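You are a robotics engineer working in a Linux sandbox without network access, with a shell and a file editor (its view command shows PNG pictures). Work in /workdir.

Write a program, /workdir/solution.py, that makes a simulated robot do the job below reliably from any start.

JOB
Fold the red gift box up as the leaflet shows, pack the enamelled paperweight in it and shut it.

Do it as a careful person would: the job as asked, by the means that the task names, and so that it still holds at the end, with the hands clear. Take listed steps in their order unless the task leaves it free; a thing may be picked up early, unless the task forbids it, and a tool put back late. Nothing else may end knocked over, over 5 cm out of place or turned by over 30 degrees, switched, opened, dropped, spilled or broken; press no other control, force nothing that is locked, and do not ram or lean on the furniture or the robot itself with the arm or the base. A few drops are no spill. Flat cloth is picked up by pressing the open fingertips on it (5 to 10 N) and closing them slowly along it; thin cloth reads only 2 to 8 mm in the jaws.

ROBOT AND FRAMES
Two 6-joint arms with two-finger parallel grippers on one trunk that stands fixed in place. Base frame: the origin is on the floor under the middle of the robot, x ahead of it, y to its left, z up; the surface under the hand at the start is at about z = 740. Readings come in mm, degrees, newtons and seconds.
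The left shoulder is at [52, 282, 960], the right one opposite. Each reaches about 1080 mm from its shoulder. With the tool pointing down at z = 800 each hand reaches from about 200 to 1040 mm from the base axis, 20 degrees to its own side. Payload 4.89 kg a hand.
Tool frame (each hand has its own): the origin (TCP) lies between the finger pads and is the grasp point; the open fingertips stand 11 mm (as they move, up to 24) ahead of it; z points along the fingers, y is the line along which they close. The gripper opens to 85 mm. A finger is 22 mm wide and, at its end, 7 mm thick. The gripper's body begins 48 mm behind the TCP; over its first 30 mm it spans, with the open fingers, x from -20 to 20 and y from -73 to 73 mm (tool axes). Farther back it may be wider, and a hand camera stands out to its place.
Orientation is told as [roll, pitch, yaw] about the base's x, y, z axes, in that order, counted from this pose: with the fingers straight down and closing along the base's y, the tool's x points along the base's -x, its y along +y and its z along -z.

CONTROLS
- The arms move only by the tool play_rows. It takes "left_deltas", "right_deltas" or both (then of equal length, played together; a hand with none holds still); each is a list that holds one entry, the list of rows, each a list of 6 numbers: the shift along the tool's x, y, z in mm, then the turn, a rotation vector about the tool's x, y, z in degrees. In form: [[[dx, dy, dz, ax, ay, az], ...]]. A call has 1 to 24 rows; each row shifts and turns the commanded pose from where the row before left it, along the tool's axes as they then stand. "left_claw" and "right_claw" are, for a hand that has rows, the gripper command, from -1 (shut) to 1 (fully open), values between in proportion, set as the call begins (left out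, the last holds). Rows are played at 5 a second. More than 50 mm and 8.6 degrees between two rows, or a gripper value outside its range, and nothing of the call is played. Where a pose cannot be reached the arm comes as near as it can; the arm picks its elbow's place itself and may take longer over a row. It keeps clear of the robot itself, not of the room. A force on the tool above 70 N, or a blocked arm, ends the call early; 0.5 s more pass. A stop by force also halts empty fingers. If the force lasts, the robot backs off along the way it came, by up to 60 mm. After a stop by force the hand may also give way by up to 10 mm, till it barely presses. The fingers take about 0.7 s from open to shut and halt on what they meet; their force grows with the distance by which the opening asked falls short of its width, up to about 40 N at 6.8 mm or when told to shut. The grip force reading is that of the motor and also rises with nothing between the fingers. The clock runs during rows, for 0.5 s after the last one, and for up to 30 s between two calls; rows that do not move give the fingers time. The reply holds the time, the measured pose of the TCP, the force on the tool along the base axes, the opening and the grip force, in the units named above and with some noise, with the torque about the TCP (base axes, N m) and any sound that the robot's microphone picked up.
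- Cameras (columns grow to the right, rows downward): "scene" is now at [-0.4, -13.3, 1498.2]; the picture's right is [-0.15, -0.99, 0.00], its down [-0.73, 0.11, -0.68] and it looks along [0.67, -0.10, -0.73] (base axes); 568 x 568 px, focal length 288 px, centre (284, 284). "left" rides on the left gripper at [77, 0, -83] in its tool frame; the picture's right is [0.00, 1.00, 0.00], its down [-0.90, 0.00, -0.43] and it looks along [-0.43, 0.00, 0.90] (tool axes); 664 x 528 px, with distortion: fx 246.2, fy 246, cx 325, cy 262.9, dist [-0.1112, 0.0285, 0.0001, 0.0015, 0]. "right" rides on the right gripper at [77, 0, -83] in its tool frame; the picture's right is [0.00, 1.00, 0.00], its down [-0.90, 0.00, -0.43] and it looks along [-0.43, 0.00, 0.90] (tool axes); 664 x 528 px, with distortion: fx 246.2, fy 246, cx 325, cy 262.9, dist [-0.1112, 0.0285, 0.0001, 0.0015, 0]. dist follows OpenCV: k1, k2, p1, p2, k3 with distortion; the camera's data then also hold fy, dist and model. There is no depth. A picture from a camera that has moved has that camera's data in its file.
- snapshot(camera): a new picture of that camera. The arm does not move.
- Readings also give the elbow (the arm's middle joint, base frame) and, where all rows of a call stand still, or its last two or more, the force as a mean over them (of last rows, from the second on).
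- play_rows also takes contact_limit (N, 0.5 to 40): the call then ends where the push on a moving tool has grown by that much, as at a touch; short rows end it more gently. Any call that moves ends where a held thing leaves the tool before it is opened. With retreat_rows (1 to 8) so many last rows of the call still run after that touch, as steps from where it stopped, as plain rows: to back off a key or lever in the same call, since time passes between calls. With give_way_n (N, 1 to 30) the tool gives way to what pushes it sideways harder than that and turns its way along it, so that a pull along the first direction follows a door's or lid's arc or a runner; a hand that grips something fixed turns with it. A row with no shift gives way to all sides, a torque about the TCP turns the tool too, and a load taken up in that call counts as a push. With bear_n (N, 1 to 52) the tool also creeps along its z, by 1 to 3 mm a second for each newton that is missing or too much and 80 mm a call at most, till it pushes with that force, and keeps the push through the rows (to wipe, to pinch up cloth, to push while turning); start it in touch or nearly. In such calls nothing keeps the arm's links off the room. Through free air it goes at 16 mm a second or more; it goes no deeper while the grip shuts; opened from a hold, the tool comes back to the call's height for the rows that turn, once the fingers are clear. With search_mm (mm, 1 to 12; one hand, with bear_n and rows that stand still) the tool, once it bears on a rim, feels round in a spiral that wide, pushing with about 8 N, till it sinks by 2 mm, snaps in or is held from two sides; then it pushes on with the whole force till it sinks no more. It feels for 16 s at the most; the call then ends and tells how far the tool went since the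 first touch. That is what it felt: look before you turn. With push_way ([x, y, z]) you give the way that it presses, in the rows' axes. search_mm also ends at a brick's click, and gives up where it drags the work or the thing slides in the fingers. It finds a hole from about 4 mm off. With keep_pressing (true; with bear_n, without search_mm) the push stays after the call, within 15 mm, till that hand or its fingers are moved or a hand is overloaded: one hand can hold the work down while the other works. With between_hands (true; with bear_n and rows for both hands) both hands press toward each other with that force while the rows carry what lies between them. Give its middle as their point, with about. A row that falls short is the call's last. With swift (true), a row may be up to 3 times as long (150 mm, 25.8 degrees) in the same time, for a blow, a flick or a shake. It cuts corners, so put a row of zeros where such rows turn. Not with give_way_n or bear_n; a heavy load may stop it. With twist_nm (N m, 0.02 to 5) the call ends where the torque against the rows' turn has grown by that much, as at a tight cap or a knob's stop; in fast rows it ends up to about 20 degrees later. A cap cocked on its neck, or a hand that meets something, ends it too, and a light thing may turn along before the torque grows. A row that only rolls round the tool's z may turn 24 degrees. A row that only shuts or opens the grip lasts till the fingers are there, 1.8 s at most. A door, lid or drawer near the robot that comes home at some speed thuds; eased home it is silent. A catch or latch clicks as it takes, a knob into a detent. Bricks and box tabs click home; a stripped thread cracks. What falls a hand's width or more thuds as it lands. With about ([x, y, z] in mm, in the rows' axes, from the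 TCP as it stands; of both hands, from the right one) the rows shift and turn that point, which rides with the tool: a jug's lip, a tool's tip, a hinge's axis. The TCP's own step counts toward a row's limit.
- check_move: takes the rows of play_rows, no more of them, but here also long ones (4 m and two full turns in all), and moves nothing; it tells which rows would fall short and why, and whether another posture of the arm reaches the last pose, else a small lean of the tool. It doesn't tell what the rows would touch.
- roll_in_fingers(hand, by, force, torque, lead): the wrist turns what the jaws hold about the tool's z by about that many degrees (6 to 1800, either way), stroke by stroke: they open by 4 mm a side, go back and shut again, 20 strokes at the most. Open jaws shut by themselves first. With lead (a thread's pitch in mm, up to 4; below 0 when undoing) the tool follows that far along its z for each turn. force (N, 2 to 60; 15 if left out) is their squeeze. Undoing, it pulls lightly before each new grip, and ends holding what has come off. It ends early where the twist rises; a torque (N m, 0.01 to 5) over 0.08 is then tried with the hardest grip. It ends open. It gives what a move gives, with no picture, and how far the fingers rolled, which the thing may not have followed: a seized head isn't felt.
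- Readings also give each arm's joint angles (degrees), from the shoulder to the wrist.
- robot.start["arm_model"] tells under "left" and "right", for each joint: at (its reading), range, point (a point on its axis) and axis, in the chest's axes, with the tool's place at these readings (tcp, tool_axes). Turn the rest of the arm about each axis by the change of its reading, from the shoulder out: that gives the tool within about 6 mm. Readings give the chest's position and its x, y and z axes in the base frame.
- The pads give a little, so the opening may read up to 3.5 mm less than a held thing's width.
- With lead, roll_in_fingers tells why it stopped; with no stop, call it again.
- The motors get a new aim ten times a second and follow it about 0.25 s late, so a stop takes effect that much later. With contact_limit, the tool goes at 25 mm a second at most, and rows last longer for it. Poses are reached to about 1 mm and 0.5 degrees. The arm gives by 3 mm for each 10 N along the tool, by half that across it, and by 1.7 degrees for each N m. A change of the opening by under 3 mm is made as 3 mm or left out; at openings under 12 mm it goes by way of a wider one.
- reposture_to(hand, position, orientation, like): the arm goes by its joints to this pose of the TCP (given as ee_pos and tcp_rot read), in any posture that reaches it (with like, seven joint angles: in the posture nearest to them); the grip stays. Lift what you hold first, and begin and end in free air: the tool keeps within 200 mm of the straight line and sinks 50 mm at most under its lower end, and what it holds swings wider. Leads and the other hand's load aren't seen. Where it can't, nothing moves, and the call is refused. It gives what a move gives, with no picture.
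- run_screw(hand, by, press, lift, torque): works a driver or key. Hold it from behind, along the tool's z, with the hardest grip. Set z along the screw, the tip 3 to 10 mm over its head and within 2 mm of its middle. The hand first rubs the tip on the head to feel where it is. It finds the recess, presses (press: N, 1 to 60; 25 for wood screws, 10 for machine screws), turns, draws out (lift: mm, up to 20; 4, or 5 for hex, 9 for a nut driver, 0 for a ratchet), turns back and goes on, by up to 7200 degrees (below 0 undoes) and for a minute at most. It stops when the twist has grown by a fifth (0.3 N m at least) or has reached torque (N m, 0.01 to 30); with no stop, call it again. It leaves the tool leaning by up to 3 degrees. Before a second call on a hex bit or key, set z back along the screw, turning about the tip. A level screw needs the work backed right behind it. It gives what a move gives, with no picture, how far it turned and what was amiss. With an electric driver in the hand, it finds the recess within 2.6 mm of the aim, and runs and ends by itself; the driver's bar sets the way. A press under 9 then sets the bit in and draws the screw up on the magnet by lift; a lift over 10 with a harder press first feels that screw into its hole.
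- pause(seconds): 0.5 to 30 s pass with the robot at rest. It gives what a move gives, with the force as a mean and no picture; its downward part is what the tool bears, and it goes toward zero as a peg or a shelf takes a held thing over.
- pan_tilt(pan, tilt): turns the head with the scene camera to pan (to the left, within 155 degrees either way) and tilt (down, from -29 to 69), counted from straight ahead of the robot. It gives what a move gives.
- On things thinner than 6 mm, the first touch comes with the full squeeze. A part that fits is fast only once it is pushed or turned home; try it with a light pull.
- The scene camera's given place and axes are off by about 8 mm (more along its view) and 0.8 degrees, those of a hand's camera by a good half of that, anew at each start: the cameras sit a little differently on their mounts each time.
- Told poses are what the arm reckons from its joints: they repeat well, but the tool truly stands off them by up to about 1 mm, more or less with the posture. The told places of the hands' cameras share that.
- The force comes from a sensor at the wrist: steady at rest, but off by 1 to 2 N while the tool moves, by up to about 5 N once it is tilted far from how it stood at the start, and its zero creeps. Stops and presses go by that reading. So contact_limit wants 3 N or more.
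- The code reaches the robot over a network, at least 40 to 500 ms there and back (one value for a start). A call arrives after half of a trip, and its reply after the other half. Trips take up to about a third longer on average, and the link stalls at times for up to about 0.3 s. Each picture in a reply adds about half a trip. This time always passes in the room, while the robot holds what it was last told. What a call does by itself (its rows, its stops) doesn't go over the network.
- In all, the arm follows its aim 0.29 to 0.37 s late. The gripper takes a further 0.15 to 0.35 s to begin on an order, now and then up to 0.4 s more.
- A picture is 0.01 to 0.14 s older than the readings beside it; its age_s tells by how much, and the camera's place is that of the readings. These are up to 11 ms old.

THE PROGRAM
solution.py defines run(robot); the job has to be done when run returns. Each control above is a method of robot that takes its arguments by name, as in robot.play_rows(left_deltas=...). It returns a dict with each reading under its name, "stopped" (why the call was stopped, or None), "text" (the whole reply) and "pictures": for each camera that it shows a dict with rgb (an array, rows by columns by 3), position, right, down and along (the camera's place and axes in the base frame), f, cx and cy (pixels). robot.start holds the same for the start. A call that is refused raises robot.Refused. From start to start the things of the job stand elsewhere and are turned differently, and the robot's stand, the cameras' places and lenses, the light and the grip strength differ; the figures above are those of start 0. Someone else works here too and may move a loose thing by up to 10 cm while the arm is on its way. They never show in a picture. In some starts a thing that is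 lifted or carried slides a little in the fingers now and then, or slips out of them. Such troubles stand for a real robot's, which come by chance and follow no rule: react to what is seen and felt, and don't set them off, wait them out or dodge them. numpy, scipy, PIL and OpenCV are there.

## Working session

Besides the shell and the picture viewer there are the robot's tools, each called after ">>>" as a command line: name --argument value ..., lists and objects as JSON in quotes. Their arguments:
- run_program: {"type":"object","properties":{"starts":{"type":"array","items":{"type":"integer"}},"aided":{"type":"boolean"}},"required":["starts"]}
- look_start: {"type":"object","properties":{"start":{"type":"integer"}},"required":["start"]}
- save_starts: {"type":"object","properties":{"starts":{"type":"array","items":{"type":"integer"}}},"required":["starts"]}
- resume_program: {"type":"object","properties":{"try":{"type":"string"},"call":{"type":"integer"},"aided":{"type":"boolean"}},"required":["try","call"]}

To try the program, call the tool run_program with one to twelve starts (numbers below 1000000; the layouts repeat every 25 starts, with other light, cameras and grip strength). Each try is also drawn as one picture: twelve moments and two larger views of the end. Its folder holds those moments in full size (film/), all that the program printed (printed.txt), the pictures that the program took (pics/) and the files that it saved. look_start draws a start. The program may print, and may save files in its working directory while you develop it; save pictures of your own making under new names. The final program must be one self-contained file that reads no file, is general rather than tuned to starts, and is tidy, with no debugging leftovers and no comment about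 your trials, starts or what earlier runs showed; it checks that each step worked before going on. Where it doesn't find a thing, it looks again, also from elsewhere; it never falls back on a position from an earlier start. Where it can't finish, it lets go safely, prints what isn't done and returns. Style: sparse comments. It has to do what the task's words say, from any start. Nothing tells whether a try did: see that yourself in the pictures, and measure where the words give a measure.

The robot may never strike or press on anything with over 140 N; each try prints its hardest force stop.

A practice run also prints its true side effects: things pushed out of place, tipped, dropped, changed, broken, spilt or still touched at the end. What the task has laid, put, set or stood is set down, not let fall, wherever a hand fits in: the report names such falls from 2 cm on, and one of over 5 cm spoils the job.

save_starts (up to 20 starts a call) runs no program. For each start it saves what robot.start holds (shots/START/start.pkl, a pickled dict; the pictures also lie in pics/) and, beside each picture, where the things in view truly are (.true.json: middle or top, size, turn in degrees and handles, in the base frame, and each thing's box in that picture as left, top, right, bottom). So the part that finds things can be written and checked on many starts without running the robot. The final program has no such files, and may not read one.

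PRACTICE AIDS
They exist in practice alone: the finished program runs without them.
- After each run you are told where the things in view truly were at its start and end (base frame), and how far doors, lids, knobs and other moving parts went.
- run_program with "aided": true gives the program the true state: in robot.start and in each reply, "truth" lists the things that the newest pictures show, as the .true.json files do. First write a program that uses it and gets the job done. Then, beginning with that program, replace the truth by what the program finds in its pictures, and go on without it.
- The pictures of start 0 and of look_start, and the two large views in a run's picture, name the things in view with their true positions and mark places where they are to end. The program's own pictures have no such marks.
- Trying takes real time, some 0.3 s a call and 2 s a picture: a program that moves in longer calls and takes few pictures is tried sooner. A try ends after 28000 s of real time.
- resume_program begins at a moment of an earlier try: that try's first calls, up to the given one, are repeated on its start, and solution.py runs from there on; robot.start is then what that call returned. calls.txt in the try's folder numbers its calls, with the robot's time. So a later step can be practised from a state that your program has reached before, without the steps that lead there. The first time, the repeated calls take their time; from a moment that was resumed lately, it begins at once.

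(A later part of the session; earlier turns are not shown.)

>>> run_program --starts '[205,185,188,189,190,191,194,195,196,211,217,218]'

```text
start 205: the program ran to its end; ended at 817 s after 453 calls; force stops 0; side effects: none; picture: runs/108_start205/film.png
truly, at the start (base frame, mm): red gift box middle [743.0, 22.0, 741.0], turned -176.0 degrees; enamelled paperweight middle [786.0, -326.0, 751.0], turned 62.0 degrees; red gift box inside top [743.0, 21.0, 743.0], turned -176.0 degrees; red gift box right front ear middle [625.0, 95.0, 741.0], turned to -0.0 degrees (shut 90.0, open 0.0); red gift box inner wall middle [735.0, 150.0, 741.0], turned to -0.0 degrees (shut 90.0, open 0.0); red gift box wall top middle [736.0, 125.0, 741.0], turned to -0.0 degrees (shut 90.0, open 0.0); red gift box front wall middle [738.0, 100.0, 741.0], turned to -0.0 degrees (shut 90.0, open 0.0); red gift box right side middle [630.0, 15.0, 741.0], turned to 0.0 degrees (shut 90.0, open 0.0); red gift box right lid wing middle [651.0, -138.0, 741.0], turned to 0.0 degrees (shut 90.0, open 0.0); red gift box right back ear middle [636.0, -63.0, 741.0], turned to 0.0 degrees (shut 90.0, open 0.0); red gift box left front ear middle [851.0, 110.0, 741.0], turned to -0.0 degrees (shut 90.0, open 0.0); red gift box back wall middle [748.0, -56.0, 741.0], turned to -0.0 degrees (shut 90.0, open 0.0); red gift box lid flap middle [758.0, -197.0, 741.0], turned to 0.0 degrees (shut 90.0, open 0.0); red gift box left side middle [856.0, 30.0, 741.0], turned to 0.0 degrees (shut 90.0, open 0.0); red gift box lid middle [753.0, -129.0, 741.0], turned to -0.0 degrees (shut 90.0, open 0.0); red gift box left back ear middle [861.0, -48.0, 741.0], turned to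 0.0 degrees (shut 90.0, open 0.0)
truly, at the end (base frame, mm): 
truly, parts that move: red gift box right front ear turns from 90 (shut) to 0 (open) degrees: -0 at the start, -34.1 to 157.4 on the way, 89.5 at the end; red gift box inner wall turns from 90 (shut) to 0 (open) degrees: -0 at the start, -0.8 to 108.7 on the way, 96.9 at the end; red gift box wall top turns from 90 (shut) to 0 (open) degrees: -0 at the start, -0.6 to 98.1 on the way, 82.1 at the end; red gift box front wall turns from 90 (shut) to 0 (open) degrees: -0 at the start, -0.2 to 90.6 on the way, 89.4 at the end; red gift box right side turns from 90 (shut) to 0 (open) degrees: 0 at the start, 0 to 147.9 on the way, 89 at the end; red gift box right lid wing turns from 90 (shut) to 0 (open) degrees: 0 at the start, -0.3 to 163.1 on the way, 94 at the end; red gift box right back ear turns from 90 (shut) to 0 (open) degrees: 0 at the start, -34 to 158.1 on the way, 89.4 at the end; red gift box left front ear turns from 90 (shut) to 0 (open) degrees: -0 at the start, -27.5 to 157.8 on the way, 89.5 at the end

start 185: the program ran to its end; ended at 1123 s after 682 calls; force stops 0; side effects: none; picture: runs/108_start185/film.png
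truly, at the start (base frame, mm): red gift box middle [796.0, 23.0, 741.0], turned -21.0 degrees; enamelled paperweight middle [780.0, -273.0, 751.0], turned 131.0 degrees; red gift box inside top [797.0, 25.0, 743.0], turned -21.0 degrees; red gift box left front ear middle [662.0, -11.0, 741.0], turned to -0.0 degrees (shut 90.0, open 0.0); red gift box left back ear middle [719.0, 137.0, 741.0], turned to 0.0 degrees (shut 90.0, open 0.0); red gift box inner wall middle [750.0, -96.0, 741.0], turned to -0.0 degrees (shut 90.0, open 0.0); red gift box left side middle [691.0, 64.0, 741.0], turned to 0.0 degrees (shut 90.0, open 0.0); red gift box left lid wing middle [757.0, 204.0, 741.0], turned to 0.0 degrees (shut 90.0, open 0.0); red gift box wall top middle [759.0, -73.0, 741.0], turned to -0.0 degrees (shut 90.0, open 0.0); red gift box front wall middle [768.0, -50.0, 741.0], turned to -0.0 degrees (shut 90.0, open 0.0)
truly, at the end (base frame, mm): red gift box middle [724.0, 26.0, 741.0], turned -21.0 degrees; enamelled paperweight middle [714.0, 4.0, 754.0], turned 159.0 degrees; red gift box inside top [725.0, 28.0, 743.0], turned -21.0 degrees; red gift box left lid wing middle [686.0, 167.0, 819.0], turned to 94.0 degrees (shut 90.0, open 0.0); red gift box lid flap middle [782.0, 176.0, 858.0], turned to 56.8 degrees (shut 90.0, open 0.0)
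truly, parts that move: red gift box left front ear turns from 90 (shut) to 0 (open) degrees: -0 at the start, -45.9 to 152.5 on the way, 89.5 at the end; red gift box left back ear turns from 90 (shut) to 0 (open) degrees: 0 at the start, -45.9 to 156.2 on the way, 89.8 at the end; red gift box inner wall turns from 90 (shut) to 0 (open) degrees: -0 at the start, -0.7 to 108.7 on the way, 94.5 at the end; red gift box left side turns from 90 (shut) to 0 (open) degrees: 0 at the start, 0 to 150.8 on the way, 90.1 at the end; red gift box left lid wing turns from 90 (shut) to 0 (open) degrees: 0 at the start, -0.3 to 161.1 on the way, 94 at the end; red gift box wall top turns from 90 (shut) to 0 (open) degrees: -0 at the start, -0.5 to 98.3 on the way, 84.5 at the end; red gift box front wall turns from 90 (shut) to 0 (open) degrees: -0 at the start, -0 to 90.7 on the way, 89.3 at the end; red gift box lid turns from 90 (shut) to 0 (open) degrees: -0 at the start, -3.7 to 9.2 on the way, 0.3 at the end
pack: stopped in row 15 (right hand): the held thing left the tool; the commanded pose is now the measured one
pack: the fingers missed the paperweight
pack: the right hand met something on its way down
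pack: the right hand met something on its way down
pack: the right hand met something on its way down
pack: the right hand met something on its way down
pack: the right hand met something on its way down
pack: the left hand met something on its way down
pack: the left hand met something on its way down
pack: the fingers missed the paperweight
Not done: pack, shut

start 188: the program ran to its end; ended at 835 s after 478 calls; force stops 0; side effects: none; picture: runs/108_start188/film.png
truly, at the start (base frame, mm): red gift box middle [820.0, 10.0, 741.0], turned -164.0 degrees; enamelled paperweight middle [863.0, -276.0, 751.0], turned -15.0 degrees; red gift box inside top [821.0, 8.0, 743.0], turned -164.0 degrees; red gift box right front ear middle [690.0, 56.0, 741.0], turned to -0.0 degrees (shut 90.0, open 0.0); red gift box inner wall middle [786.0, 132.0, 741.0], turned to -0.0 degrees (shut 90.0, open 0.0); red gift box wall top middle [792.0, 109.0, 741.0], turned to -0.0 degrees (shut 90.0, open 0.0); red gift box right lid wing middle [763.0, -166.0, 741.0], turned to 0.0 degrees (shut 90.0, open 0.0); red gift box front wall middle [799.0, 85.0, 741.0], turned to -0.0 degrees (shut 90.0, open 0.0); red gift box right back ear middle [733.0, -96.0, 741.0], turned to 0.0 degrees (shut 90.0, open 0.0); red gift box right side middle [711.0, -21.0, 741.0], turned to 0.0 degrees (shut 90.0, open 0.0); red gift box lid flap middle [880.0, -202.0, 741.0], turned to 0.0 degrees (shut 90.0, open 0.0); red gift box lid middle [861.0, -136.0, 741.0], turned to -0.0 degrees (shut 90.0, open 0.0); red gift box left front ear middle [907.0, 117.0, 741.0], turned to -0.0 degrees (shut 90.0, open 0.0); red gift box back wall middle [841.0, -66.0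, 741.0], turned to -0.0 degrees (shut 90.0, open 0.0)
truly, at the end (base frame, mm): red gift box middle [733.0, 46.0, 741.0], turned -10.0 degrees
truly, parts that move: red gift box right front ear turns from 90 (shut) to 0 (open) degrees: -0 at the start, -27.9 to 155.7 on the way, 89.5 at the end; red gift box inner wall turns from 90 (shut) to 0 (open) degrees: -0 at the start, -1 to 108.7 on the way, 97.1 at the end; red gift box wall top turns from 90 (shut) to 0 (open) degrees: -0 at the start, -0.6 to 98.1 on the way, 81.9 at the end; red gift box right lid wing turns from 90 (shut) to 0 (open) degrees: 0 at the start, -0.7 to 160.5 on the way, 91.6 at the end; red gift box front wall turns from 90 (shut) to 0 (open) degrees: -0 at the start, -0.3 to 90.6 on the way, 89.4 at the end; red gift box right back ear turns from 90 (shut) to 0 (open) degrees: 0 at the start, -27.9 to 155.8 on the way, 89.4 at the end; red gift box right side turns from 90 (shut) to 0 (open) degrees: 0 at the start, 0 to 146.5 on the way, 89 at the end; red gift box lid flap turns from 90 (shut) to 0 (open) degrees: 0 at the start, -14.5 to 118.3 on the way, 87.2 at the end
pack: stopped in row 8 (right hand): the held thing left the tool; the commanded pose is now the measured one

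start 189: the program ran to its end; ended at 917 s after 465 calls; force stops 0; side effects: none; picture: runs/108_start189/film.png
truly, at the start (base frame, mm): red gift box middle [763.0, 113.0, 741.0], turned 28.0 degrees; enamelled paperweight middle [794.0, -257.0, 751.0], turned -36.0 degrees; red gift box inside top [762.0, 115.0, 743.0], turned 28.0 degrees; red gift box lid flap middle [659.0, 307.0, 741.0], turned to 0.0 degrees (shut 90.0, open 0.0); red gift box lid middle [692.0, 247.0, 741.0], turned to -0.0 degrees (shut 90.0, open 0.0); red gift box right lid wing middle [781.0, 297.0, 741.0], turned to 0.0 degrees (shut 90.0, open 0.0); red gift box left lid wing middle [600.0, 200.0, 741.0], turned to 0.0 degrees (shut 90.0, open 0.0); red gift box back wall middle [726.0, 182.0, 741.0], turned to -0.0 degrees (shut 90.0, open 0.0); red gift box right back ear middle [826.0, 235.0, 741.0], turned to 0.0 degrees (shut 90.0, open 0.0); red gift box left front ear middle [701.0, -11.0, 741.0], turned to -0.0 degrees (shut 90.0, open 0.0); red gift box left back ear middle [627.0, 128.0, 741.0], turned to 0.0 degrees (shut 90.0, open 0.0); red gift box right side middle [863.0, 167.0, 741.0], turned to 0.0 degrees (shut 90.0, open 0.0); red gift box left side middle [663.0, 60.0, 741.0], turned to 0.0 degrees (shut 90.0, open 0.0); red gift box inner wall middle [823.0, 1.0, 741.0], turned to -0.0 degrees (shut 90.0, open 0.0); red gift box wall top middle [812.0, 22.0, 741.0], turned to -0.0 degrees (shut 90.0, open 0.0); red gift box front wall middle [800.0, 44.0, 741.0], turned to -0.0 degrees (shut 90.0, open 0.0)
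truly, at the end (base frame, mm): red gift box left lid wing middle [588.0, 79.0, 770.0], turned to 93.0 degrees (shut 90.0, open 0.0); red gift box left side middle [583.0, 75.0, 763.0], turned to 89.6 degrees (shut 90.0, open 0.0)
truly, parts that move: red gift box lid flap turns from 90 (shut) to 0 (open) degrees: 0 at the start, -4.6 to 101.6 on the way, 87.5 at the end; red gift box lid turns from 90 (shut) to 0 (open) degrees: -0 at the start, -2.8 to 91.7 on the way, 91.7 at the end; red gift box right lid wing turns from 90 (shut) to 0 (open) degrees: 0 at the start, -0.4 to 159.5 on the way, 92.3 at the end; red gift box left lid wing turns from 90 (shut) to 0 (open) degrees: 0 at the start, 0 to 159.8 on the way, 93 at the end; red gift box back wall turns from 90 (shut) to 0 (open) degrees: -0 at the start, -0.4 to 91.4 on the way, 86.9 at the end; red gift box right back ear turns from 90 (shut) to 0 (open) degrees: 0 at the start, -24.8 to 157.9 on the way, 89.4 at the end; red gift box left front ear turns from 90 (shut) to 0 (open) degrees: -0 at the start, -36.1 to 156.6 on the way, 89.5 at the end; red gift box left back ear turns from 90 (shut) to 0 (open) degrees: 0 at the start, -36 to 156.5 on the way, 89.3 at the end

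start 190: the program ran to its end; ended at 843 s after 449 calls; force stops 0; side effects: none; picture: runs/108_start190/film.png
truly, at the start (base frame, mm): red gift box middle [694.0, 14.0, 741.0], turned -112.0 degrees; enamelled paperweight middle [743.0, -237.0, 751.0], turned -82.0 degrees; red gift box inside top [696.0, 13.0, 743.0], turned -112.0 degrees; red gift box left front ear middle [661.0, 148.0, 741.0], turned to -0.0 degrees (shut 90.0, open 0.0); red gift box left side middle [736.0, 119.0, 741.0], turned to 0.0 degrees (shut 90.0, open 0.0); red gift box left back ear middle [808.0, 90.0, 741.0], turned to 0.0 degrees (shut 90.0, open 0.0); red gift box front wall middle [622.0, 43.0, 741.0], turned to -0.0 degrees (shut 90.0, open 0.0); red gift box wall top middle [599.0, 52.0, 741.0], turned to -0.0 degrees (shut 90.0, open 0.0); red gift box inner wall middle [576.0, 61.0, 741.0], turned to 0.0 degrees (shut 90.0, open 0.0); red gift box right side middle [653.0, -91.0, 741.0], turned to 0.0 degrees (shut 90.0, open 0.0); red gift box right front ear middle [578.0, -62.0, 741.0], turned to -0.0 degrees (shut 90.0, open 0.0); red gift box right back ear middle [725.0, -120.0, 741.0], turned to 0.0 degrees (shut 90.0, open 0.0); red gift box left lid wing middle [875.0, 53.0, 741.0], turned to 0.0 degrees (shut 90.0, open 0.0); red gift box back wall middle [767.0, -15.0, 741.0], turned to -0.0 degrees (shut 90.0, open 0.0); red gift box right lid wing middle [800.0, -138.0, 741.0], turned to 0.0 degrees (shut 90.0, open 0.0); red gift box lid middle [835.0, -42.0, 741.0], turned to -0.0 degrees (shut 90.0, open 0.0)
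truly, at the end (base frame, mm): 
truly, parts that move: red gift box left front ear turns from 90 (shut) to 0 (open) degrees: -0 at the start, -27.9 to 158.6 on the way, 89.5 at the end; red gift box left side turns from 90 (shut) to 0 (open) degrees: 0 at the start, 0 to 146.5 on the way, 89.7 at the end; red gift box left back ear turns from 90 (shut) to 0 (open) degrees: 0 at the start, -27.9 to 156.9 on the way, 89.3 at the end; red gift box front wall turns from 90 (shut) to 0 (open) degrees: -0 at the start, -0.5 to 90.7 on the way, 89.3 at the end; red gift box wall top turns from 90 (shut) to 0 (open) degrees: -0 at the start, -0.6 to 98.3 on the way, 82.8 at the end; red gift box inner wall turns from 90 (shut) to 0 (open) degrees: 0 at the start, -0.9 to 108.6 on the way, 96.1 at the end; red gift box right side turns from 90 (shut) to 0 (open) degrees: 0 at the start, 0 to 148.8 on the way, 89.6 at the end; red gift box right front ear turns from 90 (shut) to 0 (open) degrees: -0 at the start, -38.2 to 157.8 on the way, 89.5 at the end

start 191: the program ran to its end; ended at 914 s after 497 calls; force stops 0; side effects: none; picture: runs/108_start191/film.png
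truly, at the start (base frame, mm): red gift box middle [815.0, 126.0, 741.0], turned 56.0 degrees; enamelled paperweight middle [882.0, -200.0, 751.0], turned 125.0 degrees; red gift box inside top [813.0, 127.0, 743.0], turned 56.0 degrees; red gift box lid flap middle [632.0, 248.0, 741.0], turned to 0.0 degrees (shut 90.0, open 0.0); red gift box lid middle [689.0, 210.0, 741.0], turned to -0.0 degrees (shut 90.0, open 0.0); red gift box right lid wing middle [743.0, 297.0, 741.0], turned to 0.0 degrees (shut 90.0, open 0.0); red gift box back wall middle [750.0, 170.0, 741.0], turned to -0.0 degrees (shut 90.0, open 0.0); red gift box left lid wing middle [630.0, 126.0, 741.0], turned to 0.0 degrees (shut 90.0, open 0.0); red gift box right back ear middle [812.0, 263.0, 741.0], turned to 0.0 degrees (shut 90.0, open 0.0); red gift box left side middle [752.0, 32.0, 741.0], turned to 0.0 degrees (shut 90.0, open 0.0); red gift box left front ear middle [819.0, -12.0, 741.0], turned to -0.0 degrees (shut 90.0, open 0.0); red gift box left back ear middle [688.0, 75.0, 741.0], turned to 0.0 degrees (shut 90.0, open 0.0); red gift box right side middle [877.0, 221.0, 741.0], turned to 0.0 degrees (shut 90.0, open 0.0); red gift box front wall middle [880.0, 83.0, 741.0], turned to -0.0 degrees (shut 90.0, open 0.0); red gift box wall top middle [901.0, 69.0, 741.0], turned to -0.0 degrees (shut 90.0, open 0.0); red gift box right front ear middle [944.0, 176.0, 741.0], turned to -0.0 degrees (shut 90.0, open 0.0)
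truly, at the end (base frame, mm): red gift box middle [728.0, 50.0, 741.0], turned -9.0 degrees
truly, parts that move: red gift box lid flap turns from 90 (shut) to 0 (open) degrees: 0 at the start, -11.1 to 105.9 on the way, 87.3 at the end; red gift box lid turns from 90 (shut) to 0 (open) degrees: -0 at the start, -6.3 to 92.1 on the way, 92.1 at the end; red gift box right lid wing turns from 90 (shut) to 0 (open) degrees: 0 at the start, -0.6 to 161.7 on the way, 93 at the end; red gift box back wall turns from 90 (shut) to 0 (open) degrees: -0 at the start, -0.1 to 90.7 on the way, 87 at the end; red gift box left lid wing turns from 90 (shut) to 0 (open) degrees: 0 at the start, 0 to 159.7 on the way, 92 at the end; red gift box right back ear turns from 90 (shut) to 0 (open) degrees: 0 at the start, -27.6 to 158.5 on the way, 89.3 at the end; red gift box left side turns from 90 (shut) to 0 (open) degrees: 0 at the start, 0 to 145.9 on the way, 90.1 at the end; red gift box left front ear turns from 90 (shut) to 0 (open) degrees: -0 at the start, -27.7 to 159.3 on the way, 89.6 at the end

start 194: the program ran to its end; ended at 769 s after 459 calls; force stops 0; side effects: none; picture: runs/108_start194/film.png
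truly, at the start (base frame, mm): red gift box middle [794.0, -18.0, 741.0], turned -52.0 degrees; enamelled paperweight middle [849.0, -283.0, 751.0], turned -122.0 degrees; red gift box inside top [795.0, -17.0, 743.0], turned -52.0 degrees; red gift box left front ear middle [661.0, 22.0, 741.0], turned to -0.0 degrees (shut 90.0, open 0.0); red gift box left side middle [725.0, 72.0, 741.0], turned to 0.0 degrees (shut 90.0, open 0.0); red gift box left back ear middle [787.0, 119.0, 741.0], turned to 0.0 degrees (shut 90.0, open 0.0); red gift box inner wall middle [693.0, -96.0, 741.0], turned to -0.0 degrees (shut 90.0, open 0.0); red gift box wall top middle [712.0, -81.0, 741.0], turned to -0.0 degrees (shut 90.0, open 0.0); red gift box front wall middle [732.0, -66.0, 741.0], turned to -0.0 degrees (shut 90.0, open 0.0); red gift box left lid wing middle [853.0, 157.0, 741.0], turned to 0.0 degrees (shut 90.0, open 0.0); red gift box back wall middle [856.0, 29.0, 741.0], turned to -0.0 degrees (shut 90.0, open 0.0); red gift box right front ear middle [799.0, -157.0, 741.0], turned to -0.0 degrees (shut 90.0, open 0.0); red gift box lid middle [914.0, 74.0, 741.0], turned to -0.0 degrees (shut 90.0, open 0.0); red gift box right side middle [863.0, -108.0, 741.0], turned to 0.0 degrees (shut 90.0, open 0.0)
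truly, at the end (base frame, mm): 
truly, parts that move: red gift box left front ear turns from 90 (shut) to 0 (open) degrees: -0 at the start, -28.3 to 157.1 on the way, 89.5 at the end; red gift box left side turns from 90 (shut) to 0 (open) degrees: 0 at the start, 0 to 146.6 on the way, 89.8 at the end; red gift box left back ear turns from 90 (shut) to 0 (open) degrees: 0 at the start, -28.3 to 159 on the way, 89.3 at the end; red gift box inner wall turns from 90 (shut) to 0 (open) degrees: -0 at the start, -0.7 to 109.8 on the way, 97 at the end; red gift box wall top turns from 90 (shut) to 0 (open) degrees: -0 at the start, -0.6 to 98.2 on the way, 81.9 at the end; red gift box front wall turns from 90 (shut) to 0 (open) degrees: -0 at the start, -0.1 to 90.7 on the way, 89.4 at the end; red gift box left lid wing turns from 90 (shut) to 0 (open) degrees: 0 at the start, 0 to 157.9 on the way, 87.5 at the end; red gift box back wall turns from 90 (shut) to 0 (open) degrees: -0 at the start, -0.1 to 91.3 on the way, 86.9 at the end

start 195: the program ran to its end; ended at 795 s after 457 calls; force stops 0; side effects: none; picture: runs/108_start195/film.png
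truly, at the start (base frame, mm): red gift box middle [745.0, 104.0, 741.0], turned -21.0 degrees; enamelled paperweight middle [791.0, -202.0, 751.0], turned 82.0 degrees; red gift box inside top [746.0, 106.0, 743.0], turned -21.0 degrees; red gift box left back ear middle [668.0, 218.0, 741.0], turned to 0.0 degrees (shut 90.0, open 0.0); red gift box left side middle [640.0, 145.0, 741.0], turned to 0.0 degrees (shut 90.0, open 0.0); red gift box left lid wing middle [705.0, 285.0, 741.0], turned to 0.0 degrees (shut 90.0, open 0.0); red gift box inner wall middle [699.0, -15.0, 741.0], turned to -0.0 degrees (shut 90.0, open 0.0); red gift box wall top middle [708.0, 8.0, 741.0], turned to -0.0 degrees (shut 90.0, open 0.0); red gift box left front ear middle [611.0, 70.0, 741.0], turned to -0.0 degrees (shut 90.0, open 0.0); red gift box back wall middle [774.0, 177.0, 741.0], turned to -0.0 degrees (shut 90.0, open 0.0); red gift box right front ear middle [822.0, -11.0, 741.0], turned to -0.0 degrees (shut 90.0, open 0.0); red gift box front wall middle [717.0, 31.0, 741.0], turned to -0.0 degrees (shut 90.0, open 0.0); red gift box lid middle [800.0, 245.0, 741.0], turned to -0.0 degrees (shut 90.0, open 0.0); red gift box lid flap middle [825.0, 309.0, 741.0], turned to 0.0 degrees (shut 90.0, open 0.0); red gift box right side middle [851.0, 63.0, 741.0], turned to 0.0 degrees (shut 90.0, open 0.0); red gift box right back ear middle [879.0, 136.0, 741.0], turned to 0.0 degrees (shut 90.0, open 0.0)
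truly, at the end (base frame, mm): red gift box middle [676.0, 71.0, 741.0], turned 2.0 degrees; red gift box left lid wing middle [589.0, 72.0, 770.0], turned to 90.9 degrees (shut 90.0, open 0.0); red gift box left side middle [584.0, 68.0, 763.0], turned to 89.8 degrees (shut 90.0, open 0.0); red gift box back wall middle [673.0, 129.0, 763.0], turned to 87.0 degrees (shut 90.0, open 0.0)
truly, parts that move: red gift box left back ear turns from 90 (shut) to 0 (open) degrees: 0 at the start, -41.8 to 156.4 on the way, 89.3 at the end; red gift box left side turns from 90 (shut) to 0 (open) degrees: 0 at the start, 0 to 149.7 on the way, 89.8 at the end; red gift box left lid wing turns from 90 (shut) to 0 (open) degrees: 0 at the start, -0.5 to 158.8 on the way, 90.9 at the end; red gift box inner wall turns from 90 (shut) to 0 (open) degrees: -0 at the start, -0 to 108.9 on the way, 97 at the end; red gift box wall top turns from 90 (shut) to 0 (open) degrees: -0 at the start, -0.5 to 98.4 on the way, 82 at the end; red gift box left front ear turns from 90 (shut) to 0 (open) degrees: -0 at the start, -41.8 to 156.6 on the way, 89.5 at the end; red gift box back wall turns from 90 (shut) to 0 (open) degrees: -0 at the start, -0.1 to 91.5 on the way, 87 at the end; red gift box right front ear turns from 90 (shut) to 0 (open) degrees: -0 at the start, -27.2 to 156.3 on the way, 89.5 at the end

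start 196: the program ran to its end; ended at 838 s after 467 calls; force stops 0; side effects: none; picture: runs/108_start196/film.png
truly, at the start (base frame, mm): red gift box middle [860.0, 49.0, 741.0], turned 129.0 degrees; enamelled paperweight middle [837.0, -333.0, 751.0], turned 128.0 degrees; red gift box inside top [859.0, 48.0, 743.0], turned 129.0 degrees; red gift box right back ear middle [729.0, 88.0, 741.0], turned to 0.0 degrees (shut 90.0, open 0.0); red gift box right side middle [789.0, 137.0, 741.0], turned to 0.0 degrees (shut 90.0, open 0.0); red gift box right lid wing middle [676.0, 32.0, 741.0], turned to 0.0 degrees (shut 90.0, open 0.0); red gift box right front ear middle [852.0, 187.0, 741.0], turned to -0.0 degrees (shut 90.0, open 0.0); red gift box back wall middle [799.0, 0.0, 741.0], turned to -0.0 degrees (shut 90.0, open 0.0); red gift box lid middle [743.0, -46.0, 741.0], turned to -0.0 degrees (shut 90.0, open 0.0); red gift box lid flap middle [689.0, -89.0, 741.0], turned to 0.0 degrees (shut 90.0, open 0.0); red gift box front wall middle [921.0, 98.0, 741.0], turned to -0.0 degrees (shut 90.0, open 0.0); red gift box wall top middle [941.0, 114.0, 741.0], turned to -0.0 degrees (shut 90.0, open 0.0); red gift box inner wall middle [960.0, 129.0, 741.0], turned to -0.0 degrees (shut 90.0, open 0.0)
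truly, at the end (base frame, mm): 
truly, parts that move: red gift box right back ear turns from 90 (shut) to 0 (open) degrees: 0 at the start, -30.5 to 156.7 on the way, 89.3 at the end; red gift box right side turns from 90 (shut) to 0 (open) degrees: 0 at the start, 0 to 147.1 on the way, 89 at the end; red gift box right lid wing turns from 90 (shut) to 0 (open) degrees: 0 at the start, 0 to 159.4 on the way, 92.1 at the end; red gift box right front ear turns from 90 (shut) to 0 (open) degrees: -0 at the start, -30.6 to 154.8 on the way, 89.5 at the end; red gift box back wall turns from 90 (shut) to 0 (open) degrees: -0 at the start, -0.1 to 91.3 on the way, 86.9 at the end; red gift box lid turns from 90 (shut) to 0 (open) degrees: -0 at the start, -0.4 to 92.1 on the way, 92.1 at the end; red gift box lid flap turns from 90 (shut) to 0 (open) degrees: 0 at the start, -3.7 to 102.5 on the way, 87.2 at the end; red gift box front wall turns from 90 (shut) to 0 (open) degrees: -0 at the start, -0.1 to 90.7 on the way, 89.3 at the end

start 211: the program ran to its end; ended at 798 s after 443 calls; force stops 0; side effects: none; picture: runs/108_start211/film.png
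truly, at the start (base frame, mm): red gift box middle [495.0, 101.0, 741.0], turned -11.0 degrees; enamelled paperweight middle [499.0, -238.0, 751.0], turned 11.0 degrees; red gift box inside top [496.0, 102.0, 743.0], turned -11.0 degrees; red gift box right back ear middle [621.0, 156.0, 741.0], turned to 0.0 degrees (shut 90.0, open 0.0); red gift box right lid wing middle [625.0, 233.0, 741.0], turned to 0.0 degrees (shut 90.0, open 0.0); red gift box right side middle [607.0, 80.0, 741.0], turned to 0.0 degrees (shut 90.0, open 0.0); red gift box back wall middle [510.0, 178.0, 741.0], turned to -0.0 degrees (shut 90.0, open 0.0); red gift box lid middle [523.0, 249.0, 741.0], turned to -0.0 degrees (shut 90.0, open 0.0); red gift box lid flap middle [536.0, 317.0, 741.0], turned to 0.0 degrees (shut 90.0, open 0.0); red gift box right front ear middle [592.0, 1.0, 741.0], turned to -0.0 degrees (shut 90.0, open 0.0); red gift box inner wall middle [472.0, -25.0, 741.0], turned to -0.0 degrees (shut 90.0, open 0.0); red gift box front wall middle [481.0, 24.0, 741.0], turned to -0.0 degrees (shut 90.0, open 0.0); box leaflet middle [872.0, 4.0, 873.0], turned -91.0 degrees; red gift box left lid wing middle [423.0, 271.0, 741.0], turned to 0.0 degrees (shut 90.0, open 0.0); red gift box wall top middle [476.0, -1.0, 741.0], turned to -0.0 degrees (shut 90.0, open 0.0); red gift box left back ear middle [399.0, 198.0, 741.0], turned to 0.0 degrees (shut 90.0, open 0.0)
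truly, at the end (base frame, mm): red gift box back wall middle [506.0, 158.0, 763.0], turned to 86.9 degrees (shut 90.0, open 0.0); red gift box left lid wing middle [412.0, 117.0, 770.0], turned to 91.2 degrees (shut 90.0, open 0.0); red gift box lid middle [499.0, 108.0, 785.0], turned to 92.0 degrees (shut 90.0, open 0.0); red gift box left side middle [407.0, 114.0, 763.0], turned to 89.1 degrees (shut 90.0, open 0.0); red gift box wall top middle [490.0, 48.0, 785.0], turned to 83.6 degrees (shut 90.0, open 0.0); red gift box lid flap middle [491.0, 56.0, 769.0], turned to 87.2 degrees (shut 90.0, open 0.0); red gift box inner wall middle [491.0, 52.0, 764.0], turned to 95.4 degrees (shut 90.0, open 0.0); red gift box right side middle [588.0, 88.0, 763.0], turned to 89.9 degrees (shut 90.0, open 0.0); red gift box front wall middle [490.0, 45.0, 763.0], turned to 89.3 degrees (shut 90.0, open 0.0)
truly, parts that move: red gift box right back ear turns from 90 (shut) to 0 (open) degrees: 0 at the start, -25.8 to 155.5 on the way, 89.3 at the end; red gift box right lid wing turns from 90 (shut) to 0 (open) degrees: 0 at the start, 0 to 147.9 on the way, 87.5 at the end; red gift box right side turns from 90 (shut) to 0 (open) degrees: 0 at the start, 0 to 145.3 on the way, 89.9 at the end; red gift box back wall turns from 90 (shut) to 0 (open) degrees: -0 at the start, -0.4 to 91.6 on the way, 86.9 at the end; red gift box lid turns from 90 (shut) to 0 (open) degrees: -0 at the start, -3.1 to 92 on the way, 92 at the end; red gift box lid flap turns from 90 (shut) to 0 (open) degrees: 0 at the start, -9.4 to 102.6 on the way, 87.2 at the end; red gift box right front ear turns from 90 (shut) to 0 (open) degrees: -0 at the start, -25.8 to 158.6 on the way, 89.5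 at the end; red gift box inner wall turns from 90 (shut) to 0 (open) degrees: -0 at the start, -0.7 to 109 on the way, 95.4 at the end

start 217: the program ran to its end; ended at 883 s after 485 calls; force stops 1, the hardest at 70 N; side effects: none; picture: runs/108_start217/film.png
truly, at the start (base frame, mm): red gift box middle [361.0, 124.0, 741.0], turned -38.0 degrees; enamelled paperweight middle [399.0, -149.0, 751.0], turned 18.0 degrees; red gift box inside top [362.0, 125.0, 743.0], turned -38.0 degrees; red gift box lid flap middle [497.0, 296.0, 741.0], turned to 0.0 degrees (shut 90.0, open 0.0); red gift box lid middle [455.0, 243.0, 741.0], turned to -0.0 degrees (shut 90.0, open 0.0); red gift box left lid wing middle [376.0, 308.0, 741.0], turned to 0.0 degrees (shut 90.0, open 0.0); red gift box right lid wing middle [536.0, 181.0, 741.0], turned to 0.0 degrees (shut 90.0, open 0.0); red gift box back wall middle [409.0, 185.0, 741.0], turned to -0.0 degrees (shut 90.0, open 0.0); box leaflet middle [703.0, 72.0, 873.0], turned -75.0 degrees; red gift box left back ear middle [320.0, 255.0, 741.0], turned to 0.0 degrees (shut 90.0, open 0.0); red gift box right back ear middle [497.0, 115.0, 741.0], turned to 0.0 degrees (shut 90.0, open 0.0); red gift box left side middle [272.0, 194.0, 741.0], turned to 0.0 degrees (shut 90.0, open 0.0); red gift box right side middle [449.0, 54.0, 741.0], turned to 0.0 degrees (shut 90.0, open 0.0); red gift box right front ear middle [399.0, -9.0, 741.0], turned to -0.0 degrees (shut 90.0, open 0.0); red gift box front wall middle [312.0, 63.0, 741.0], turned to -0.0 degrees (shut 90.0, open 0.0)
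truly, at the end (base frame, mm): red gift box lid middle [471.0, 343.0, 785.0], turned to 92.5 degrees (shut 90.0, open 0.0); red gift box wall top middle [471.0, 282.0, 785.0], turned to 86.3 degrees (shut 90.0, open 0.0); red gift box back wall middle [472.0, 393.0, 763.0], turned to 87.0 degrees (shut 90.0, open 0.0); red gift box left side middle [380.0, 336.0, 763.0], turned to 89.6 degrees (shut 90.0, open 0.0); red gift box lid flap middle [471.0, 290.0, 768.0], turned to 86.8 degrees (shut 90.0, open 0.0); red gift box inner wall middle [471.0, 286.0, 764.0], turned to 92.8 degrees (shut 90.0, open 0.0); red gift box front wall middle [471.0, 279.0, 763.0], turned to 89.3 degrees (shut 90.0, open 0.0); red gift box right side middle [563.0, 335.0, 763.0], turned to 89.6 degrees (shut 90.0, open 0.0)
truly, parts that move: red gift box lid flap turns from 90 (shut) to 0 (open) degrees: 0 at the start, -5.7 to 109.4 on the way, 86.8 at the end; red gift box lid turns from 90 (shut) to 0 (open) degrees: -0 at the start, -3 to 92.5 on the way, 92.5 at the end; red gift box left lid wing turns from 90 (shut) to 0 (open) degrees: 0 at the start, 0 to 165.1 on the way, 95.7 at the end; red gift box right lid wing turns from 90 (shut) to 0 (open) degrees: 0 at the start, -0.2 to 164.9 on the way, 95.7 at the end; red gift box back wall turns from 90 (shut) to 0 (open) degrees: -0 at the start, -0.1 to 90.6 on the way, 87 at the end; red gift box left back ear turns from 90 (shut) to 0 (open) degrees: 0 at the start, -42.1 to 155.8 on the way, 89.3 at the end; red gift box right back ear turns from 90 (shut) to 0 (open) degrees: 0 at the start, -27.9 to 157.3 on the way, 89.3 at the end; red gift box left side turns from 90 (shut) to 0 (open) degrees: 0 at the start,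 0 to 149.8 on the way, 89.6 at the end
side-: stopped in row 9 (left hand): the force on the tool passed its limit at 70 N (the readings are from after the stop); the commanded pose is now the measured one

start 218: the program ran to its end; ended at 824 s after 448 calls; force stops 0; side effects: none; picture: runs/108_start218/film.png
truly, at the start (base frame, mm): red gift box middle [446.0, 128.0, 741.0], turned -37.0 degrees; enamelled paperweight middle [544.0, -141.0, 751.0], turned -38.0 degrees; red gift box inside top [447.0, 130.0, 743.0], turned -37.0 degrees; red gift box lid flap middle [578.0, 304.0, 741.0], turned to 0.0 degrees (shut 90.0, open 0.0); red gift box right front ear middle [488.0, -4.0, 741.0], turned to -0.0 degrees (shut 90.0, open 0.0); red gift box right lid wing middle [620.0, 190.0, 741.0], turned to 0.0 degrees (shut 90.0, open 0.0); red gift box lid middle [537.0, 249.0, 741.0], turned to -0.0 degrees (shut 90.0, open 0.0); box leaflet middle [822.0, 110.0, 873.0], turned -102.0 degrees; red gift box right side middle [537.0, 60.0, 741.0], turned to 0.0 degrees (shut 90.0, open 0.0); red gift box left lid wing middle [456.0, 313.0, 741.0], turned to 0.0 degrees (shut 90.0, open 0.0); red gift box right back ear middle [583.0, 122.0, 741.0], turned to 0.0 degrees (shut 90.0, open 0.0); red gift box back wall middle [493.0, 191.0, 741.0], turned to -0.0 degrees (shut 90.0, open 0.0); red gift box inner wall middle [369.0, 26.0, 741.0], turned to -0.0 degrees (shut 90.0, open 0.0); red gift box wall top middle [384.0, 46.0, 741.0], turned to -0.0 degrees (shut 90.0, open 0.0); red gift box front wall middle [399.0, 66.0, 741.0], turned to -0.0 degrees (shut 90.0, open 0.0); red gift box left back ear middle [402.0, 258.0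, 741.0], turned to 0.0 degrees (shut 90.0, open 0.0)
truly, at the end (base frame, mm): red gift box back wall middle [527.0, 207.0, 763.0], turned to 87.0 degrees (shut 90.0, open 0.0); red gift box lid middle [529.0, 156.0, 785.0], turned to 92.4 degrees (shut 90.0, open 0.0); red gift box left lid wing middle [442.0, 150.0, 770.0], turned to 90.4 degrees (shut 90.0, open 0.0); red gift box left side middle [438.0, 145.0, 763.0], turned to 89.9 degrees (shut 90.0, open 0.0); red gift box wall top middle [531.0, 96.0, 785.0], turned to 83.9 degrees (shut 90.0, open 0.0); red gift box lid flap middle [531.0, 104.0, 768.0], turned to 87.0 degrees (shut 90.0, open 0.0); red gift box inner wall middle [531.0, 99.0, 764.0], turned to 95.1 degrees (shut 90.0, open 0.0); red gift box right side middle [621.0, 153.0, 763.0], turned to 89.0 degrees (shut 90.0, open 0.0); red gift box front wall middle [532.0, 92.0, 763.0], turned to 89.3 degrees (shut 90.0, open 0.0)
truly, parts that move: red gift box lid flap turns from 90 (shut) to 0 (open) degrees: 0 at the start, -6 to 107.2 on the way, 87 at the end; red gift box right front ear turns from 90 (shut) to 0 (open) degrees: -0 at the start, -27.9 to 157.6 on the way, 89.5 at the end; red gift box right lid wing turns from 90 (shut) to 0 (open) degrees: 0 at the start, -0.4 to 150 on the way, 87.3 at the end; red gift box lid turns from 90 (shut) to 0 (open) degrees: -0 at the start, -2.5 to 92.4 on the way, 92.4 at the end; red gift box right side turns from 90 (shut) to 0 (open) degrees: 0 at the start, 0 to 146.5 on the way, 89 at the end; red gift box left lid wing turns from 90 (shut) to 0 (open) degrees: 0 at the start, -0.2 to 158.4 on the way, 90.4 at the end; red gift box right back ear turns from 90 (shut) to 0 (open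) degrees: 0 at the start, -27.9 to 156.3 on the way, 89.4 at the end; red gift box back wall turns from 90 (shut) to 0 (open) degrees: -0 at the start, -0.5 to 91.4 on the way, 87 at the end
```

```bash
cd /workdir && ls runs/108_start185/ runs/108_start185/pics | tail -70; cat tmp/seq.py; grep -n "left the tool" runs/108_start185/calls.txt | head; sed -n 1,3p runs/108_start185/calls.txt
```

```text
576_right.json
576_right.png
578_right.json
578_right.png
580_right.json
580_right.png
590_scene.json
590_scene.png
593_left.json
593_left.png
598_right.json
598_right.png
602_right.json
602_right.png
604_right.json
604_right.png
606_right.json
606_right.png
616_scene.json
616_scene.png
619_left.json
619_left.png
624_right.json
624_right.png
628_right.json
628_right.png
630_right.json
630_right.png
632_right.json
632_right.png
642_scene.json
642_scene.png
645_left.json
645_left.png
650_right.json
650_right.png
654_right.json
654_right.png
656_right.json
656_right.png
658_right.json
658_right.png
668_scene.json
668_scene.png
671_left.json
671_left.png
673_left.json
673_left.png
681_scene.json
681_scene.png
684_left.json
684_left.png
686_left.json
686_left.png
694_scene.json
694_scene.png
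697_left.json
697_left.png
699_left.json
699_left.png
708_left.json
708_left.png
713_right.json
713_right.png
717_right.json
717_right.png
719_right.json
719_right.png
721_right.json
721_right.png
import sys,glob,cv2,numpy as np
d=sys.argv[1]; a,b=int(sys.argv[2]),int(sys.argv[3])
fs=[f for f in sorted(glob.glob(f'runs/{d}/pics/*.png')) if a<=int(f.split('/')[-1][:3])<=b][:18]
ims=[]
for f in fs:
    im=cv2.resize(cv2.imread(f),(332,264)); cv2.putText(im,f.split('/')[-1],(4,14),0,.5,(0,255,255),1); ims.append(im)
while len(ims)%6: ims.append(np.zeros_like(ims[0]))
cv2.imwrite('tmp/a.png',np.vstack([np.hstack(ims[i:i+6]) for i in range(0,len(ims),6)]))
1 0.1 s check_move
2 3.1 s play_rows
3 3.3 s check_move
```

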